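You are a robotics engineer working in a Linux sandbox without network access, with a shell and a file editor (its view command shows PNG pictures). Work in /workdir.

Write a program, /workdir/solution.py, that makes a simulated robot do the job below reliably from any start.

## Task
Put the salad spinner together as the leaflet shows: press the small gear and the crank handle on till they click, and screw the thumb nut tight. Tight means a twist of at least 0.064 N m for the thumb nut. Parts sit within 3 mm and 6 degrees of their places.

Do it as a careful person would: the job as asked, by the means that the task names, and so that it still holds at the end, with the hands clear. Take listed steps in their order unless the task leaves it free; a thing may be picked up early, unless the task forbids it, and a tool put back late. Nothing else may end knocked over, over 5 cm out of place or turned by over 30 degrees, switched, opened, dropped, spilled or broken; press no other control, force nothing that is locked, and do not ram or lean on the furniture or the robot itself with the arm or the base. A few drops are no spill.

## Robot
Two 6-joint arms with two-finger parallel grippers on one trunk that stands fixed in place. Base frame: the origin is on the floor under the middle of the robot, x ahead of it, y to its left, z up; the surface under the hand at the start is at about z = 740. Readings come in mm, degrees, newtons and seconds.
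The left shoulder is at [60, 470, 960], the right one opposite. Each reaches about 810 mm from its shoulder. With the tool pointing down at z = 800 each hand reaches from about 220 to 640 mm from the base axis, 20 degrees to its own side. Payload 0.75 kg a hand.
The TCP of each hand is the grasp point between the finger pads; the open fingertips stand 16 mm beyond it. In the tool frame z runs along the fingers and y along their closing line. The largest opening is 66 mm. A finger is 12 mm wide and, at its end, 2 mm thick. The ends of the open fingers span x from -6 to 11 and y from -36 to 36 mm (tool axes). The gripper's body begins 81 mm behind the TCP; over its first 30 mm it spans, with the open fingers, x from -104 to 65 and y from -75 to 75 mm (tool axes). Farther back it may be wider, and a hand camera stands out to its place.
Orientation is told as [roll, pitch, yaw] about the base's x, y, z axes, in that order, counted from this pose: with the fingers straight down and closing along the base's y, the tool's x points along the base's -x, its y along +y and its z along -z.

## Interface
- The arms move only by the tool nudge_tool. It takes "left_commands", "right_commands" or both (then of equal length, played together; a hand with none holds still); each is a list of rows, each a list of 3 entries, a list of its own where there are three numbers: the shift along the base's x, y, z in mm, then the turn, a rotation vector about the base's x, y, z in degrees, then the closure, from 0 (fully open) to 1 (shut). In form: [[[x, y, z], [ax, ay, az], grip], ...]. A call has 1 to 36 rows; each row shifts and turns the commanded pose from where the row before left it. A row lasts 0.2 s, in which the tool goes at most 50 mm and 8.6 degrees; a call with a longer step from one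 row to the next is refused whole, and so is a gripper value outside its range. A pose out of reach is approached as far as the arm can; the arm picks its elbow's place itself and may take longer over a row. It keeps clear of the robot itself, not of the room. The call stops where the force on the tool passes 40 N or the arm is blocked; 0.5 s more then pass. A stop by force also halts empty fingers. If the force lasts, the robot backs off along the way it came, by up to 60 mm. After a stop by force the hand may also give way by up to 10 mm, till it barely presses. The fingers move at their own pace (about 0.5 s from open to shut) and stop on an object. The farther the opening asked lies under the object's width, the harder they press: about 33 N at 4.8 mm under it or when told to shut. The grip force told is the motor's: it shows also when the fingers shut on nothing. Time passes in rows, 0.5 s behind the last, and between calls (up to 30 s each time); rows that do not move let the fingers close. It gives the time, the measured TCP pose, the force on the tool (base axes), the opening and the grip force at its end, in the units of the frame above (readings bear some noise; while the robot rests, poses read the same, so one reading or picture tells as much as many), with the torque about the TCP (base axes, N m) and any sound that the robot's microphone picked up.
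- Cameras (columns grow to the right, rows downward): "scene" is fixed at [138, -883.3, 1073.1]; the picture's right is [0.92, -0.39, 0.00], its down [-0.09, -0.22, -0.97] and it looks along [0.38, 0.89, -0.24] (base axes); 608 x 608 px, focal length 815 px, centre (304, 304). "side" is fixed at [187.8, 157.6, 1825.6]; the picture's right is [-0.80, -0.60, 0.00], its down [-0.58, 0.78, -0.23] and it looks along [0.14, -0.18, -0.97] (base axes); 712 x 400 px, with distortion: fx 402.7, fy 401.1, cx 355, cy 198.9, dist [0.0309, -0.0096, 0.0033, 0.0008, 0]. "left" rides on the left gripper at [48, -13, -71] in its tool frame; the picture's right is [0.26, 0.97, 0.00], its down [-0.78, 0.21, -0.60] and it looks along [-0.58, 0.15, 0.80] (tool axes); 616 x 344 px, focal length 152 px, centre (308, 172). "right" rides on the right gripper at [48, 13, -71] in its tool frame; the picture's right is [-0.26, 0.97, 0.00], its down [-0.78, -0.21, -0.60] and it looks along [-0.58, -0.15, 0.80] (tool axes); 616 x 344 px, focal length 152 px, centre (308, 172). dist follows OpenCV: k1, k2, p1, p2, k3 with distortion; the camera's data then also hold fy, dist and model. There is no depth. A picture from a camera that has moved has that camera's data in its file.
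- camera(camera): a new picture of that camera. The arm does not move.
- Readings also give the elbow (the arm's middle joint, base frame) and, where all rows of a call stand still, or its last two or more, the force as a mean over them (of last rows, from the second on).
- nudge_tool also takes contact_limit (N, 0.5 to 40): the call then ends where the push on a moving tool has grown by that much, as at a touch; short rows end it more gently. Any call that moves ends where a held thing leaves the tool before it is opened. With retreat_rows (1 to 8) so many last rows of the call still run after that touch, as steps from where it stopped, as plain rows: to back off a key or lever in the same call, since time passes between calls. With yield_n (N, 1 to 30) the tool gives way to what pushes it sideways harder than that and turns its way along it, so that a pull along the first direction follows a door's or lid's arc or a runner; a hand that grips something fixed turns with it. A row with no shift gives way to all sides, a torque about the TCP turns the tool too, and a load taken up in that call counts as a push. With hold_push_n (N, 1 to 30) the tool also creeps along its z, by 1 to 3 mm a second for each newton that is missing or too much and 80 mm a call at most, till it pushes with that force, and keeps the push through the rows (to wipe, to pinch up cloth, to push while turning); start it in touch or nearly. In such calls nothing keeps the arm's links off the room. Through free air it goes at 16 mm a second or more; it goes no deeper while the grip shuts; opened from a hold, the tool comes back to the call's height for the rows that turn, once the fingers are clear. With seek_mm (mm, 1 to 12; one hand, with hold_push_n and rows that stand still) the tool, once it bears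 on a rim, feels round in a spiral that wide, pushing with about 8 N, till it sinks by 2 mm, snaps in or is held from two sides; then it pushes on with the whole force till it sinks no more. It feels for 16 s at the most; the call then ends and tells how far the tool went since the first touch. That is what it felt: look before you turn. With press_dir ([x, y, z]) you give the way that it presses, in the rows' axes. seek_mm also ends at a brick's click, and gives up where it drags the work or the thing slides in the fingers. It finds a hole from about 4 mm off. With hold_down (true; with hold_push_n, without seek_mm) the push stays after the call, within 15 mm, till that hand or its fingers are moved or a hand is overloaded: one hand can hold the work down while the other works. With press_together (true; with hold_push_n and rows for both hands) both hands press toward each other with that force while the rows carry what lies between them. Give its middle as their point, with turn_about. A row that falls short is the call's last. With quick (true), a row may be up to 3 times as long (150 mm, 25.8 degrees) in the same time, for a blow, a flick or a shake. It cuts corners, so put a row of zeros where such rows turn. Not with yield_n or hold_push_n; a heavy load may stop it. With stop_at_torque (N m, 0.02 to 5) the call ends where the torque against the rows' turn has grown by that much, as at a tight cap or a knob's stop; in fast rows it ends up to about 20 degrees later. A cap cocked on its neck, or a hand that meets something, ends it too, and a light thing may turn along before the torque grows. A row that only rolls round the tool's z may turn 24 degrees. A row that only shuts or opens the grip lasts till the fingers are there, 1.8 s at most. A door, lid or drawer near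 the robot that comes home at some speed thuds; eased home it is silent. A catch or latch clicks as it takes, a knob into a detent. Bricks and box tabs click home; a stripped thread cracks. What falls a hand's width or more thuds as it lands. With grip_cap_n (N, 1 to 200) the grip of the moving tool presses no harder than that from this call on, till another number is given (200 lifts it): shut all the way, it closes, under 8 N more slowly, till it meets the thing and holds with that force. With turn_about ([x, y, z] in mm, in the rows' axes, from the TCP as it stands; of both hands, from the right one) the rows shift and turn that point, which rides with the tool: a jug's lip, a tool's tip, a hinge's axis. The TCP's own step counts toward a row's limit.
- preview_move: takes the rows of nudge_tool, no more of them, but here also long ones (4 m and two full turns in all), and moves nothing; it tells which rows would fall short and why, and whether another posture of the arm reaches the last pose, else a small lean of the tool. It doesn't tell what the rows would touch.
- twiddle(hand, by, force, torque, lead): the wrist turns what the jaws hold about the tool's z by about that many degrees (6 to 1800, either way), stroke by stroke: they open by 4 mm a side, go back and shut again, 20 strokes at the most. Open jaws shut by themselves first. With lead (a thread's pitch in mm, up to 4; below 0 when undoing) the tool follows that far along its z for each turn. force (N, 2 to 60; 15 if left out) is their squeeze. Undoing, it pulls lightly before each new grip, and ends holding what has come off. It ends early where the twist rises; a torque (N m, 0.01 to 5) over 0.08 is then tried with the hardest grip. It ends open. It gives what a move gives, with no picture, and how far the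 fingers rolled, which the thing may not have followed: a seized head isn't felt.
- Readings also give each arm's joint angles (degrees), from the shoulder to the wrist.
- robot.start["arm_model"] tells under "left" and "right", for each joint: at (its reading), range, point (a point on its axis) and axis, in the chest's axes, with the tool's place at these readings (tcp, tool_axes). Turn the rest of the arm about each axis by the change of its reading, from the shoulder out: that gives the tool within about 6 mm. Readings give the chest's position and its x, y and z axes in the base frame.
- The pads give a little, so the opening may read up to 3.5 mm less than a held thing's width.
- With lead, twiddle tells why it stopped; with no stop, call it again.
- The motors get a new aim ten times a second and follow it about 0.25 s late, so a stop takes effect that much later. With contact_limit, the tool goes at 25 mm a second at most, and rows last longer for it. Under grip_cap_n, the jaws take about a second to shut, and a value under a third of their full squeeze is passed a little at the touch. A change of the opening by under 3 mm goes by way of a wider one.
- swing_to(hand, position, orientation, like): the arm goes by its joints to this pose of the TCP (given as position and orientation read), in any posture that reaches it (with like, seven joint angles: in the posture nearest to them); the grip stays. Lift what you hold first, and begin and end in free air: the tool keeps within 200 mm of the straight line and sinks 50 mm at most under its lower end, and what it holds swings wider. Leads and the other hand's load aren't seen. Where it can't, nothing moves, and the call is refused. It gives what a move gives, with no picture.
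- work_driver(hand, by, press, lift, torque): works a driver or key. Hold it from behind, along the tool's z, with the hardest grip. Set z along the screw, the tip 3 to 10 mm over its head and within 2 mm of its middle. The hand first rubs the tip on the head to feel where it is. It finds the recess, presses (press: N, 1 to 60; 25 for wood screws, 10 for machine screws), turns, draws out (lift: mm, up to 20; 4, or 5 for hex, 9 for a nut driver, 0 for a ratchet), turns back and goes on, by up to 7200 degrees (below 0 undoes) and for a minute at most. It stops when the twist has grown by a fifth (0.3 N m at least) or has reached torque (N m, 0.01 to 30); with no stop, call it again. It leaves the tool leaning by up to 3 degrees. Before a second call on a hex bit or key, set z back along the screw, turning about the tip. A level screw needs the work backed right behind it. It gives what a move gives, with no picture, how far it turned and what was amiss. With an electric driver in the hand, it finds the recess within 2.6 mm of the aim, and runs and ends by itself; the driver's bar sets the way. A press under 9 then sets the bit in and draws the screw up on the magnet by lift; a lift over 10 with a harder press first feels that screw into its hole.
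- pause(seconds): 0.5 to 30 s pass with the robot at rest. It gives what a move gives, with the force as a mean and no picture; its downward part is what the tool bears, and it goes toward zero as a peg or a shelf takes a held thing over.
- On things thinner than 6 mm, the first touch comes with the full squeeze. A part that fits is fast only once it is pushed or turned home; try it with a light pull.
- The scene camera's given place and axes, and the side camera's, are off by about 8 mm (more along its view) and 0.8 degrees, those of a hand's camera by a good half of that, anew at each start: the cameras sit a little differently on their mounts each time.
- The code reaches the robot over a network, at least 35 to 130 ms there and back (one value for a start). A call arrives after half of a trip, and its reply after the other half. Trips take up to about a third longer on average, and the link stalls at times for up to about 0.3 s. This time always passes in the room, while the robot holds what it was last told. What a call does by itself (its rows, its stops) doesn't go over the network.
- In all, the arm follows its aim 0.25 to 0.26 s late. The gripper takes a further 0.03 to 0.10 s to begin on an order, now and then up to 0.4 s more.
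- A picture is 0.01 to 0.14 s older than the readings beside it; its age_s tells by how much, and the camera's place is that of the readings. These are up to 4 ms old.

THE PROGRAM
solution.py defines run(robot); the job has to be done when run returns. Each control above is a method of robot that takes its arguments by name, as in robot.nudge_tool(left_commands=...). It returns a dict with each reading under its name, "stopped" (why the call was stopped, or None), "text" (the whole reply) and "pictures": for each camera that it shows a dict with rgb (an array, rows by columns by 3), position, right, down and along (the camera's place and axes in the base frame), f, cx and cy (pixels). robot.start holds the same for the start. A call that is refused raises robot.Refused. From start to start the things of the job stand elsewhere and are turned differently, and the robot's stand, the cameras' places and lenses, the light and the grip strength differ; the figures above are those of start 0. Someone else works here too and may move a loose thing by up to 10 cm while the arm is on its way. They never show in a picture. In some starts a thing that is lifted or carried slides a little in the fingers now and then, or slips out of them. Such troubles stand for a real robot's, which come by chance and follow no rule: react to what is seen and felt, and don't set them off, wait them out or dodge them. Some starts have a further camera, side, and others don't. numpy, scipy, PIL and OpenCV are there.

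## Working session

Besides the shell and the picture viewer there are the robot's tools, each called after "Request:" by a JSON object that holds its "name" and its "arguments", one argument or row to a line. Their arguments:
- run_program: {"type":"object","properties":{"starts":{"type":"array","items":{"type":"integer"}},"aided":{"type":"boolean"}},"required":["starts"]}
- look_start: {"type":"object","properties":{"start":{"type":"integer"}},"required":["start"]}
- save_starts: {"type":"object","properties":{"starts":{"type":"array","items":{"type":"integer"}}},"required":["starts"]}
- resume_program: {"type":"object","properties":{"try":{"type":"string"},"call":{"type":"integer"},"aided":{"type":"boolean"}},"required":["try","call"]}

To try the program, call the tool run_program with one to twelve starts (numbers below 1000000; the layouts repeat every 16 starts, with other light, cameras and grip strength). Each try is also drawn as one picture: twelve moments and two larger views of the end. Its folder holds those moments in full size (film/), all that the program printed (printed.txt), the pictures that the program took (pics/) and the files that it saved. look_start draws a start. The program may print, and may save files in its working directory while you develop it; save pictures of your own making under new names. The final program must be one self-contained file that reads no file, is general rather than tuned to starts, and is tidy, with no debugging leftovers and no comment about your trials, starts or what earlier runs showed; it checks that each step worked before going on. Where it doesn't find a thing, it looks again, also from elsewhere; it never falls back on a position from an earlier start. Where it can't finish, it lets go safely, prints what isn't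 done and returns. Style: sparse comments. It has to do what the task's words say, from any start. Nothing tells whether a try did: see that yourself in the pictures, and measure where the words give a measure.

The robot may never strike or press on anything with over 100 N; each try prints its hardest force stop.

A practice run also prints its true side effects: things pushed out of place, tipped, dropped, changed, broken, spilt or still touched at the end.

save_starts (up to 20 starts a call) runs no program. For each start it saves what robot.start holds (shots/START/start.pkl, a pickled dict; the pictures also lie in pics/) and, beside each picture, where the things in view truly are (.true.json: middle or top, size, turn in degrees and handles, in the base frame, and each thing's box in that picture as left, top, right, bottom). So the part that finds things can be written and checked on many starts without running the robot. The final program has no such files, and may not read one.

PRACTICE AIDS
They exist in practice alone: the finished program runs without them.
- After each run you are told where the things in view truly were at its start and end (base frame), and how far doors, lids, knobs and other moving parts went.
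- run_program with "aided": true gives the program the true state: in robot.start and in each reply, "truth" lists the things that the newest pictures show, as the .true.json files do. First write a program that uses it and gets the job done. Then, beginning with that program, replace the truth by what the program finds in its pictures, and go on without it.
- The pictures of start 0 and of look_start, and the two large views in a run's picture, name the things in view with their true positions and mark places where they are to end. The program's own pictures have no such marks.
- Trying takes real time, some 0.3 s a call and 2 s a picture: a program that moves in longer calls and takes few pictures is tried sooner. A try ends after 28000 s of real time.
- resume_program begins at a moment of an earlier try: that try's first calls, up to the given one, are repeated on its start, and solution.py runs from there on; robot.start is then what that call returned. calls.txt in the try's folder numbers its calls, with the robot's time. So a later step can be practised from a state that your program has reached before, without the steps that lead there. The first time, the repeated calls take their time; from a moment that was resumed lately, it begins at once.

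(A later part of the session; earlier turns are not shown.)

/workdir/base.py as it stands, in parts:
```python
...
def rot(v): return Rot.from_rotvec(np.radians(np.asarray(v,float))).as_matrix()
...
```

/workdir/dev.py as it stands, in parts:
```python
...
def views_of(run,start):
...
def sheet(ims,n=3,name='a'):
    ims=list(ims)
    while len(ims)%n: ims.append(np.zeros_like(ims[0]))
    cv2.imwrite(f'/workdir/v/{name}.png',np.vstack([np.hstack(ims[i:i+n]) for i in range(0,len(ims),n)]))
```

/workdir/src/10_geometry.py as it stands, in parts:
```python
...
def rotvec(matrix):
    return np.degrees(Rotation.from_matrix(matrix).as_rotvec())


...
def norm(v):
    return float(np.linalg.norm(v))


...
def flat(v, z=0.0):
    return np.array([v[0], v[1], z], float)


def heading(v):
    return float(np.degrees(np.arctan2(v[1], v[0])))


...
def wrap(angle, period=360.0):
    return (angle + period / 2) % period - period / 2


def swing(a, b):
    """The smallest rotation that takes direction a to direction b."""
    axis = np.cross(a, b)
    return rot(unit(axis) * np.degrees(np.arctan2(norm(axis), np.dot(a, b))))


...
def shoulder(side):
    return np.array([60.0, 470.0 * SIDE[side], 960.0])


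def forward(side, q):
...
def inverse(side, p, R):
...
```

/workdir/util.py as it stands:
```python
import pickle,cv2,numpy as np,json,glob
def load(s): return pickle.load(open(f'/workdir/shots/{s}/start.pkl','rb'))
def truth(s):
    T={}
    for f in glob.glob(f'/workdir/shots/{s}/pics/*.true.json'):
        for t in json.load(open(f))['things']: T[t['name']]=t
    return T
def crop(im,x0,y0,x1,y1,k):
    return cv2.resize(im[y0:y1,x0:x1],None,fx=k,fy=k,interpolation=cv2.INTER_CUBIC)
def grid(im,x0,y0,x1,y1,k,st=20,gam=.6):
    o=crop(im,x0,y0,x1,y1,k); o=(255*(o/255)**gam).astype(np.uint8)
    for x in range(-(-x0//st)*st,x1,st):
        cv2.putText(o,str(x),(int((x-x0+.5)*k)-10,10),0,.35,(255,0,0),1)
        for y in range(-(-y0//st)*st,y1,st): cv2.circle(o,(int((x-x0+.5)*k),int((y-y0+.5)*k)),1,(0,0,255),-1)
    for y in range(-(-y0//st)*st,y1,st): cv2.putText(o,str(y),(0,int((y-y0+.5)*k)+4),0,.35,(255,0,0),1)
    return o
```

View /workdir/v/c12.png

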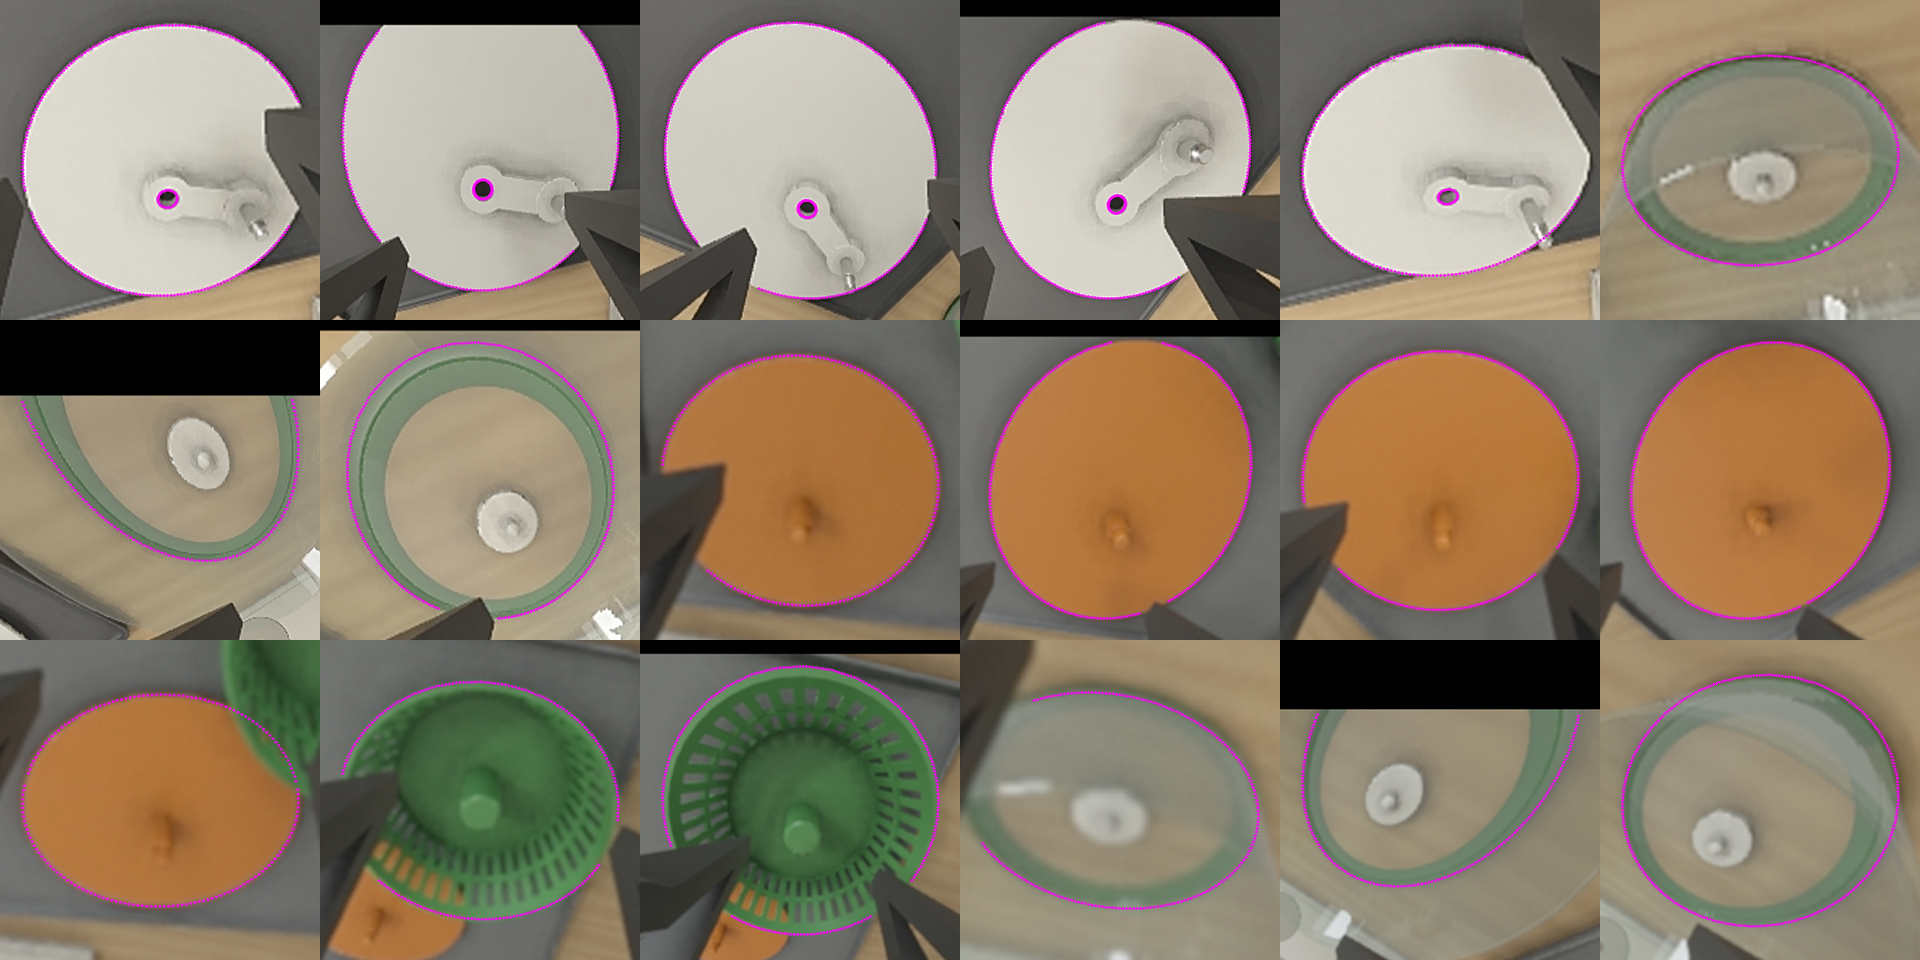

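```bash
cd /workdir && cat > t5.py <<'E'
from dev import *
from scipy.optimize import least_squares
C=pickle.load(open('cal.pkl','rb'))
def run(use_sag,verbose,zoff=dict(lid=0,disc=2.5,basket=0,bowl=0)):
  for s in (2,12,13,15):
    for h in SIDE:
        D=[(k,)+v for (ss,k),v in C.items() if ss==s and v[0]==h]
        def res(x,pr=False):
            o=[]
            for k,_,n,p,R,tp,fp,fR,sup,cnt in D:
                q=inverse(h,p,R); p2,R2=forward(h,q+x[:6]); T=R2@R.T
                e=p2+T@(fp-p)-tp-UP*zoff[n]; t=rotvec(swing(UP,T@fR[:,2]))[:2]
                w=1 if n in('lid','disc') else .3
                o+= list(e*w/.6)+list(t*w/.2)
                if pr: print('   ',k,n,e,t)
            return np.r_[o,x[:6]/3]
        r=least_squares(res,np.zeros(6)); print(s,h,r.x,'rms',np.sqrt(np.mean(r.fun**2)).round(2))
        if verbose: res(r.x,True)
run(0,1)
E
python3 t5.py
```

```text
2 left [ 0.87 -0.39  0.78 -2.09 -1.61  5.26] rms 0.84
    21 disc [-0.09 -0.11 -0.31] [-0.01 -0.09]
    23 disc [ 0.25  0.01 -0.43] [-0.02 -0.17]
    25 disc [-0.25 -0.49 -0.44] [-0.02  0.04]
    27 disc [ 0.59  0.1  -0.22] [-0.25 -0.09]
    29 disc [-0.14  0.18  0.05] [0.16 0.47]
    31 basket [-0.81  0.93  0.31] [0.58 0.99]
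    33 basket [-0.58  0.35  0.61] [-0.2   0.09]
    35 bowl [-1.6  -0.23  5.55] [ 0.2  -0.87]
    37 bowl [0.54 0.96 3.96] [-0.01 -0.11]
    39 bowl [0.95 1.1  4.12] [-0.05  0.2 ]
2 right [ 0.06  0.08 -0.05  0.18 -0.51  0.61] rms 0.65
    3 lid [-0.06  0.07  0.29] [-0.07  0.01]
    5 lid [ 0.44  0.08 -0.63] [ 0.04 -0.17]
    7 lid [ 0.29  0.06 -0.27] [0.18 0.03]
    9 lid [-0.12  0.2  -0.15] [-0.18  0.22]
    11 lid [-0.18 -0.25 -0.01] [-0.11  0.03]
    13 bowl [-3.64 -1.41  4.51] [ 0.05 -0.65]
    15 bowl [-0.17 -0.74  1.82] [-0.07  0.11]
    17 bowl [ 0.8  -0.5   1.76] [-0.21  0.49]
12 left [ 0.18  0.15 -0.24 -0.82  0.26  0.56] rms 1.15
    21 disc [-0.6   0.37  0.22] [-0.03  0.02]
    23 disc [ 2.16 -2.93 -0.29] [ 0.06 -0.14]
    25 disc [-0.55  0.21 -0.1 ] [0.05 0.12]
    27 disc [0.13 0.88 0.03] [0.12 0.02]
    29 disc [-0.43  0.21 -0.42] [0.24 0.24]
    31 basket [-3.05  0.4   1.67] [0.11 1.97]
    33 basket [0.15 0.1  0.61] [-0.39  0.16]
    35 bowl [ 3.63  0.39 -0.16] [0.08 0.71]
    37 bowl [1.72 2.09 2.75] [ 0.33 -0.63]
    39 bowl [0.84 2.58 2.22] [ 0.25 -0.93]
12 right [-1.14  0.82 -1.35  2.9   1.38  0.99] rms 0.96
    3 lid [0.04 0.1  0.59] [0.05 0.05]
    5 lid [-0.42  0.12 -0.08] [ 0.05 -0.58]
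    7 lid [-0.03  0.08 -0.08] [ 0.25 -0.15]
    9 lid [-0.65  0.1   0.01] [-0.24 -0.11]
    11 lid [0.51 0.31 0.3 ] [-0.01  0.26]
    13 bowl [ 0.99 -4.3  -3.87] [ 0.21 -1.34]
    15 bowl [ 0.85 -1.93 -1.99] [0.18 0.94]
    17 bowl [ 0.15 -2.11 -2.35] [-0.9   0.61]
13 left [ 0.54 -0.35  0.7  -0.89 -1.23 -0.37] rms 1.11
    21 disc [-0.08 -0.27  0.12] [-0.05 -0.06]
    23 disc [ 0.16 -0.42 -0.39] [-0.   -0.28]
    25 disc [-0.07 -0.39 -0.41] [ 0.29 -0.13]
    27 disc [ 0.06 -0.54 -0.03] [-0.42 -0.05]
    29 disc [0.18 0.39 0.21] [-0.    0.35]
    31 basket [-2.13  0.33 -0.11] [0.19 1.97]
    33 basket [-1.34 -0.23  0.1 ] [-0.11  1.52]
    35 bowl [ 6.01  5.84 -2.78] [-0.33 -2.12]
    37 bowl [-0.11  0.93  3.55] [0.16 0.1 ]
    39 bowl [-0.04  1.49  3.54] [ 0.18 -0.3 ]
13 right [ 0.7   1.25 -1.91 -2.66  1.46  1.51] rms 0.85
    3 lid [-0.05 -0.18  0.36] [0.03 0.21]
    5 lid [-0.86 -0.5  -0.92] [-0.03 -0.17]
    7 lid [-0.09 -0.68 -0.22] [ 0.16 -0.  ]
    9 lid [-0.28  0.31 -0.52] [-0.08  0.13]
    11 lid [0.82 0.52 0.84] [0.22 0.16]
    13 bowl [3.07 0.8  1.28] [ 0.33 -1.28]
    15 bowl [-2.57 -0.89  2.35] [0.21 0.17]
    17 bowl [-2.09 -0.33  2.09] [ 0.57 -0.33]
15 left [ 1.43 -0.91  1.57 -2.69 -2.78  0.01] rms 0.89
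    21 disc [-0.14 -0.42 -0.16] [0.08 0.13]
    23 disc [ 0.62 -0.35  0.44] [ 0.08 -0.11]
    25 disc [-0.06 -1.02  0.03] [ 0.04 -0.02]
    27 disc [ 0.28 -0.12  0.21] [0.03 0.02]
    29 disc [-0.12  0.8  -1.28] [0.06 0.14]
    31 basket [-2.53  0.84 -0.96] [-0.07  1.43]
    33 basket [-1.2   0.65  0.13] [-0.17  0.1 ]
    35 bowl [ 6.39  1.21 -0.75] [-0.25 -0.88]
    37 bowl [0.74 0.29 3.59] [-0.1  -0.16]
    39 bowl [0.55 0.69 3.84] [ 0.3  -0.46]
15 right [ 0.87 -1.44  2.33 -0.62 -4.09  0.26] rms 1.0
    3 lid [-0.11  0.1  -0.2 ] [-0.01  0.16]
    5 lid [0.52 0.69 0.48] [-0.14 -0.26]
    7 lid [0.71 0.37 0.04] [ 0.02 -0.24]
    9 lid [-0.27  0.92 -0.16] [-0.19  0.21]
    11 lid [-0.4  -1.3  -1.23] [-0.1   0.36]
    13 bowl [-0.38  0.94  2.99] [-0.27 -1.23]
    15 bowl [ 1.57 -1.35  2.9 ] [-0.59 -0.33]
    17 bowl [ 1.79 -1.54  3.07] [-0.75 -0.9 ]
```

```bash
cd /workdir
cat > t6.py <<'E'
from dev import *
def ori(o): return Rotation.from_euler('xyz',o,degrees=True).as_matrix()@DOWN
def jac(h,q):
    p,R=forward(h,q); J=np.zeros((6,6))
    for i in range(6):
        d=np.zeros(6); d[i]=1e-3; p2,R2=forward(h,q+d); J[:3,i]=(p2-p)/1e3/np.radians(1e-3); J[3:,i]=rotvec(R2@R.T)/1e-3
    return J
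for run,s in (('005_start0',0),('006_start0',0),('006_start5',5),('007_start0',0)):
    try: L=pickle.load(open(f'runs/{run}/log.pkl','rb'))
    except Exception as e: print(run,e); continue
    st=load(s); h='right'; cp=np.array(st[h+'_position']); cR=ori(st[h+'_orientation'])
    print(run,len(L))
    for i,(n,k,r) in enumerate(L):
        if n!='nudge_tool' or h+'_commands' not in k: continue
        for d,w,g in k[h+'_commands']: cp=cp+d; cR=rot(w)@cR
        p=np.array(r[h+'_position']); R=ori(r[h+'_orientation']); q=inverse(h,p,R); qc=inverse(h,cp,cR)
        F=np.r_[r[h+'_ft_force'],r[h+'_torque']]; tau=jac(h,q).T@F
        if abs(F[2])>6 or r['stopped']: print(i,p,'lead',qc-q,'tau',tau,'F',F[:3],r['stopped'],[a for a in k if 'commands' not in a])
        if r['stopped']: cp,cR=p,R
E
python3 t6.py | cut -c1-230 | head -90
```

```text
005_start0 79
51 [ 521.5 -399.9  759.6] lead [-0.07  0.87 -0.28 -1.06 -0.06  0.39] tau [ 0.53 -4.9  -3.67  0.31 -0.67  0.08] F [4.5 2.  9.1] None []
52 [ 521.5 -400.   759.6] lead [ 0.02  1.39 -1.2  -0.76  0.25  0.51] tau [ 0.08 -2.95  0.92 -0.    1.52 -0.01] F [-8.2 -1.1  9.6] None []
53 [ 521.8 -400.   759.2] lead [ 0.36  2.15 -0.19 -1.04 -0.62  0.64] tau [  0.21 -10.37  -4.08   0.21   0.99   0.07] F [-2.7  0.2 24.4] None []
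55 [ 522.8 -400.   758.8] lead [ 0.36  2.88 -0.28 -0.99 -0.97  0.72] tau [ -0.18 -13.66  -4.49   0.09   1.87   0.07] F [-6.4 -1.2 33.4] None []
56 [ 525.7 -398.9  759.9] lead [ 0.26  3.86 -0.52 -0.93 -0.7   0.69] tau [ 0.23 -0.05  0.55  0.1   0.23  0.03] F [-2.4  0.2  0.6] stopped in row 1 (right hand): the force on the tool passed its limit at 42 N (the readings are from
58 [ 527.2 -399.1  759.3] lead [ 0.08  1.37  0.06 -0.08 -1.12  0.14] tau [-0.15 -5.98  0.14 -0.02  2.3   0.04] F [-9.7 -1.7 17.8] None []
59 [ 530.5 -398.7  759.4] lead [ 0.09  2.01  0.26 -0.08 -1.25  0.26] tau [ 0.14 -8.73 -0.56  0.04  2.68 -0.03] F [-12.1  -1.6  24.5] None []
60 [ 532.8 -398.   759.5] lead [ 0.04  2.8   0.15 -0.08 -1.22  0.21] tau [  0.15 -11.09  -0.96   0.09   3.16   0.01] F [-14.7  -1.9  30.6] None []
61 [ 535.9 -397.6  760. ] lead [ 0.02  3.48  0.36  0.04 -1.52  0.22] tau [-0.06 -1.54  0.04  0.1   0.42  0.05] F [-3.  -0.5  4.2] stopped in row 1 (right hand): the force on the tool passed its limit at 40 N (the readings are from
62 [ 536.4 -397.5  760. ] lead [-0.01  0.72  0.04  0.02 -0.65 -0.02] tau [ 0.08 -2.51  0.67  0.02  1.41 -0.02] F [-6.1 -0.8  8.4] None []
72 [ 544.1 -396.6  759.7] lead [ 0.02 -3.9   1.32  0.07  3.49 -0.04] tau [ 0.   -6.56 -1.06 -0.02  1.46 -0.04] F [-7.4 -1.2 17. ] None ['hold_push_n']
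73 [ 544.1 -396.6  759.8] lead [ 0.02 -3.89  1.32  0.07  3.47 -0.04] tau [-0.35 -6.83 -1.51 -0.05  1.24  0.03] F [-6.2 -1.6 17.1] None []
74 [ 544.  -396.5  760. ] lead [ 0.05 -4.75  1.13 -0.07  4.54  0.08] tau [ 0.13 -4.51 -3.68 -0.08 -0.88 -0.08] F [5.3 0.9 7.7] None []
006_start0 [Errno 2] No such file or directory: 'runs/006_start0/log.pkl'
006_start5 [Errno 2] No such file or directory: 'runs/006_start5/log.pkl'
007_start0 [Errno 2] No such file or directory: 'runs/007_start0/log.pkl'
```

```bash
cd /workdir && cat > t7.py <<'E'
from dev import *
def ori(o): return Rotation.from_euler('xyz',o,degrees=True).as_matrix()@DOWN
for run,s in (('008_start0',0),('009_start12',12),('009_start15',15)):
    V,arms=views_of(run,s); D={h:[] for h in SIDE}
    for k,v in V.items():
        if isinstance(k,str): continue
        h=v.arm.side; p=np.array(v.reading[h+'_position']); R=ori(v.reading[h+'_orientation'])
        D[h].append(np.r_[R.T@(v.read_p-p),R.T@rotvec(v.read_R@R.T)])
    for h in SIDE: print(run,h,len(D[h]),np.mean(D[h],0),np.std(D[h],0))
L=pickle.load(open('runs/008_start0/log.pkl','rb'))
print({k:v for k,v in L[4][2]['pictures']['right'].items() if k!='rgb'}); print(L[4][2]['text']); print(L[3][2]['text'])
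E
python3 t7.py
```

```text
008_start0 left 8 [ 0.73 -0.06 -0.5   0.03  0.04 -0.05] [0.13 0.11 0.16 0.04 0.04 0.02]
008_start0 right 20 [ 0.39 -0.38  0.39  0.01  0.05 -0.01] [0.34 0.25 0.21 0.05 0.03 0.03]
009_start12 left 10 [-0.39 -0.57 -0.49  0.01 -0.03 -0.08] [0.48 0.4  0.22 0.06 0.08 0.03]
009_start12 right 12 [-0.31  0.3   0.48 -0.   -0.01 -0.05] [0.45 0.25 0.26 0.06 0.05 0.03]
009_start15 left 14 [-0.4  -0.13 -0.39 -0.01  0.04  0.05] [0.35 0.4  0.17 0.08 0.07 0.07]
009_start15 right 8 [ 0.11  0.32  0.48 -0.    0.01  0.06] [0.3  0.28 0.15 0.05 0.04 0.04]
{'position': array([340.7, -91.6, 880.2]), 'right': array([0.25, 0.97, 0.01]), 'down': array([ 0.77, -0.21,  0.6 ]), 'along': array([ 0.58, -0.15, -0.8 ]), 'f': 152.0, 'cx': 308.0, 'cy': 172.0, 'age_s': 0.029}
taken
clock: 6.5
left_position: [298.8, 330.0, 1005.6]
left_orientation: [-0.6, 0.0, 0.3]
left_ft_force: [4.2, -2.6, 0.3]
left_torque: [0.15, 0.1, -0.01]
left_gripper_width: 65.9
left_grasp_force: 0.0
left_joint angles: [30.0, -14.6, 0.0, 116.1, 0.6, 78.2, 30.1]
left_elbow: [43.4, 476.9, 1263.8]
right_position: [389.1, -103.4, 810.1]
right_orientation: [0.4, -0.4, 0.0]
right_ft_force: [1.2, 0.7, 2.4]
right_torque: [-0.1, 0.15, -0.02]
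right_gripper_width: 66.1
right_grasp_force: 0.1
right_joint angles: [48.1, 37.9, 0.0, 82.2, 0.0, 59.4, 48.0]
right_elbow: [213.0, -298.0, 1160.1]
right joints allow a turn about the tool's z of: [120.0, -220.0]
chest position: [-0.0, -0.0, 960.1]
chest axes: [[1.0, 0.0, 0.0], [0.0, 1.0, 0.0], [0.0, 0.0, 1.0]]
```

```bash
cd /workdir && sed -i 's/D\[h\].append(np.r_\[R.T@(v.read_p-p),R.T@rotvec(v.read_R@R.T)\])/D[h].append(np.r_[(v.read_p-p),rotvec(v.read_R@R.T)])/' t7.py && sed -i 's/^L=pickle.*//; s/^print({k.*//' t7.py && python3 t7.py
```

```text
008_start0 left 8 [-0.73 -0.06  0.5  -0.03  0.04  0.05] [0.13 0.11 0.17 0.04 0.04 0.02]
008_start0 right 20 [ 0.15 -0.63 -0.39 -0.06  0.03  0.02] [0.15 0.16 0.21 0.03 0.03 0.03]
009_start12 left 10 [ 0.34 -0.53  0.67 -0.01 -0.02  0.08] [0.4  0.27 0.25 0.07 0.08 0.02]
009_start12 right 12 [ 0.49  0.36 -0.41  0.   -0.01  0.06] [0.3  0.16 0.3  0.04 0.06 0.03]
009_start15 left 14 [ 0.52 -0.04  0.43 -0.01  0.05 -0.05] [0.25 0.3  0.16 0.06 0.08 0.07]
009_start15 right 8 [-0.07  0.45 -0.47 -0.    0.03 -0.06] [0.15 0.26 0.14 0.04 0.05 0.03]
```

```bash
cd /workdir && cat > t8.py <<'E'
from dev import *
for s in range(16):
    T={k.split()[1] if 'tray' not in k else k.split()[0]:v for k,v in truth(s).items()}
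    o=f'{s:2d}'
    for n in ('bowl','basket','disc','lid','wheel','gear','nut','handle'):
        if n not in T: o+=f' {n} ?'; continue
        c=np.array(T[n]['centre']); h='left' if n in('basket','disc') else 'right'; d=flat(c-shoulder(h))
        o+=f' {n[:3]} {norm(d):.0f}'+(f'/L{norm(flat(c-shoulder("left"))):.0f}' if n=='bowl' else '')+(f'({wrap(T[n]["yaw"]-heading(d)-180):+4.0f})' if n in('lid','wheel') else '')+('t' if T[n]['foot_top_z'][0]>742 and n in('wheel','gear','nut','handle') else '')
    for n in ('black','grey'):
        t=T[n]; o+=f' {n} {t["centre"][0]:.0f},{t["centre"][1]:.0f},{t["yaw"]:.0f}'
    print(o)
E
python3 t8.py
```

```text
 0 bow 636/L674 bas 335 dis 519 lid 486( +63) whe 266(-110)t gea 584 nut 532 han 493 black 434,-301,-91 grey 443,286,-89
 1 bow 647/L594 bas 306 dis 487 lid 513( +60) whe 306(+175)t gea 359t nut 482 han 335 black 440,-255,-90 grey 429,334,-89
 2 bow 743/L628 bas 366 dis 541 lid 582( +58) whe 362(+138)t gea 584 nut 466 han 338 black 490,-205,-90 grey 500,373,-88Traceback (most recent call last):
  File "/workdir/t8.py", line 10, in <module>
    t=T[n]; o+=f' {n} {t["centre"][0]:.0f},{t["centre"][1]:.0f},{t["yaw"]:.0f}'
      ~^^^
KeyError: 'grey'
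```

```bash
cd /workdir && sed -i "s/        t=T\[n\]; o+=f' {n} /        if n in T: t=T[n]; o+=f' {n} /" t8.py && python3 t8.py
```

```text
 0 bow 636/L674 bas 335 dis 519 lid 486( +63) whe 266(-110)t gea 584 nut 532 han 493 black 434,-301,-91 grey 443,286,-89
 1 bow 647/L594 bas 306 dis 487 lid 513( +60) whe 306(+175)t gea 359t nut 482 han 335 black 440,-255,-90 grey 429,334,-89
 2 bow 743/L628 bas 366 dis 541 lid 582( +58) whe 362(+138)t gea 584 nut 466 han 338 black 490,-205,-90 grey 500,373,-88
 3 bow 666/L553 bas 367 dis 525 lid 582( +58) whe 365(-126)t gea 506t nut 476t han 532t black 490,-205,-90
 4 bow 569/L615 bas 411 dis 596 lid 517( +72) whe 315( -38)t gea 388 nut 400t han 343t black 490,-355,-90 grey 505,240,-89
 5 bow 643/L665 bas 414 dis 595 lid 535( +67) whe 341(+154)t gea 596 nut 467 han 336t black 490,-305,-90 grey 511,251,-93
 6 bow 636/L572 bas 430 dis 602 lid 617( -26) whe 489(-114) gea 487t nut 454t han 541t black 544,-255,-90 grey 553,330,-93
 7 bow 757/L570 bas 369 dis 522 lid 618( +51) whe 426(-135)t gea 748 nut 484t han 600t black 490,-141,-92 grey 500,439,-93
 8 bow 646/L672 bas 398 dis 580 lid 531( +69) whe 325( +31)t gea 594 nut 496t han 427t black 481,-291,-86 grey 508,279,-91
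 9 bow 647/L594 bas 338 dis 519 lid 503( -67) whe 287( -74)t gea 586 nut 532 han 402t black 440,-255,-90 grey 450,299,-93
10 bow 701/L634 bas 374 dis 547 lid 556( +62) whe 359(-149)t gea 544t nut 537 han 427t black 490,-255,-90 grey 497,337,-94
11 bow 501/L598 bas 353 dis 539 lid 471( +66) whe 334( +76)t gea 683 nut 434 han 597 black 436,-347,-93 grey 429,224,-88
12 bow 682/L714 bas 385 dis 571 lid 546(-136) whe 348( +74)t gea 555 nut 251 han 338 black 490,-305,-90 grey 491,269,-84
13 bow 737/L579 bas 295 dis 463 lid 570( +51) whe 365( +51)t gea 491t nut 532t han 372t black 440,-155,-90 grey 431,413,-89
14 bow 672/L598 bas 426 dis 607 lid 596( +71) whe 411( +69)t gea 549 nut 342 han 431 black 540,-255,-90 grey 555,331,-84
15 bow 691/L615 bas 327 dis 500 lid 501( +62) whe 321( +97)t gea 462t nut 564 han 365t black 432,-262,-87 grey 444,326,-96
```

```bash
cd /workdir && df -h . | tail -1 && cat > t9.py <<'E'
from dev import *
for s in range(16):
    st=load(s); o=f'{s:2d}'
    for h in SIDE:
        im=gaussian_filter(st['pictures'][h]['rgb'].astype(float),(.5,.5,0))+5
        rg=np.log(im[...,0]/im[...,1]); gb=np.log(im[...,1]/im[...,2])
        m=(np.hypot(rg-.22,gb-.35)<.16)&(im[...,1]>70)
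        o+=f' | {h} n={m.sum()} rg={np.median(rg[m]):.3f} gb={np.median(gb[m]):.3f} g={np.median(im[...,1][m]):.0f} g90={np.percentile(im[...,1][m],90):.0f}'
    print(o, st['left_position'], st['right_position'])
ims=[np.ascontiguousarray(load(s)['pictures'][h]['rgb'][...,::-1]) for s in (1,3,6,7,10,11) for h in ('right','left')]
sheet(ims,3)
E
python3 t9.py
```

```text
/dev/vda        252G  1.7G   80G   3% /
 0 | left n=40376 rg=0.223 gb=0.376 g=111 g90=126 | right n=54040 rg=0.212 gb=0.349 g=115 g90=156 [340.8, 90.7, 1020.1] [320.1, -149.3, 1022.4]
 1 | left n=45409 rg=0.222 gb=0.337 g=116 g90=133 | right n=49764 rg=0.226 gb=0.333 g=153 g90=202 [368.8, 194.5, 1013.8] [265.8, -113.0, 1069.3]
 2 | left n=37512 rg=0.147 gb=0.256 g=141 g90=152 | right n=57133 rg=0.170 gb=0.285 g=127 g90=162 [376.8, 179.6, 1007.8] [325.5, -136.4, 1017.4]
 3 | left n=41436 rg=0.247 gb=0.333 g=123 g90=157 | right n=63373 rg=0.243 gb=0.332 g=135 g90=178 [262.4, 121.4, 1081.0] [351.5, -225.9, 1076.0]
 4 | left n=40515 rg=0.176 gb=0.316 g=127 g90=144 | right n=59211 rg=0.215 gb=0.339 g=121 g90=157 [349.5, 41.4, 975.0] [384.9, -361.7, 1019.6]
 5 | left n=47409 rg=0.192 gb=0.311 g=107 g90=127 | right n=58683 rg=0.181 gb=0.308 g=125 g90=172 [344.3, 75.4, 974.1] [315.5, -158.5, 1037.6]
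 6 | left n=45758 rg=0.217 gb=0.368 g=107 g90=141 | right n=62771 rg=0.223 gb=0.373 g=102 g90=140 [347.9, 56.3, 1015.7] [355.5, -219.3, 1026.3]
 7 | left n=40894 rg=0.218 gb=0.335 g=111 g90=143 | right n=66917 rg=0.222 gb=0.356 g=123 g90=162 [341.5, 242.2, 1086.1] [333.5, -111.2, 1013.1]
 8 | left n=39124 rg=0.232 gb=0.363 g=133 g90=150 | right n=61156 rg=0.219 gb=0.356 g=104 g90=150 [344.5, 73.8, 1021.6] [324.2, -264.1, 1105.9]
 9 | left n=34999 rg=0.198 gb=0.303 g=120 g90=165 | right n=47382 rg=0.190 gb=0.309 g=119 g90=157 [271.8, 99.1, 1069.1] [259.6, -126.4, 1096.5]
10 | left n=46740 rg=0.231 gb=0.343 g=123 g90=158 | right n=55196 rg=0.219 gb=0.337 g=119 g90=166 [329.8, 124.4, 1006.5] [330.9, -122.0, 1041.6]
11 | left n=27403 rg=0.106 gb=0.272 g=123 g90=133 | right n=66347 rg=0.215 gb=0.334 g=133 g90=188 [348.5, 47.1, 974.4] [340.9, -328.1, 1018.2]
12 | left n=39109 rg=0.162 gb=0.312 g=127 g90=147 | right n=71408 rg=0.188 gb=0.335 g=134 g90=176 [348.8, 48.8, 1005.5] [394.6, -349.3, 1001.7]
13 | left n=45004 rg=0.239 gb=0.389 g=134 g90=166 | right n=64008 rg=0.211 gb=0.368 g=166 g90=210 [318.2, 154.0, 1069.4] [329.1, -125.3, 1008.0]
14 | left n=44690 rg=0.219 gb=0.364 g=118 g90=145 | right n=48435 rg=0.218 gb=0.374 g=103 g90=137 [339.0, 95.1, 976.4] [355.5, -218.4, 1004.1]
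15 | left n=38692 rg=0.182 gb=0.314 g=110 g90=125 | right n=49205 rg=0.152 gb=0.265 g=131 g90=162 [323.6, 141.2, 1051.0] [390.5, -144.2, 976.2]
```

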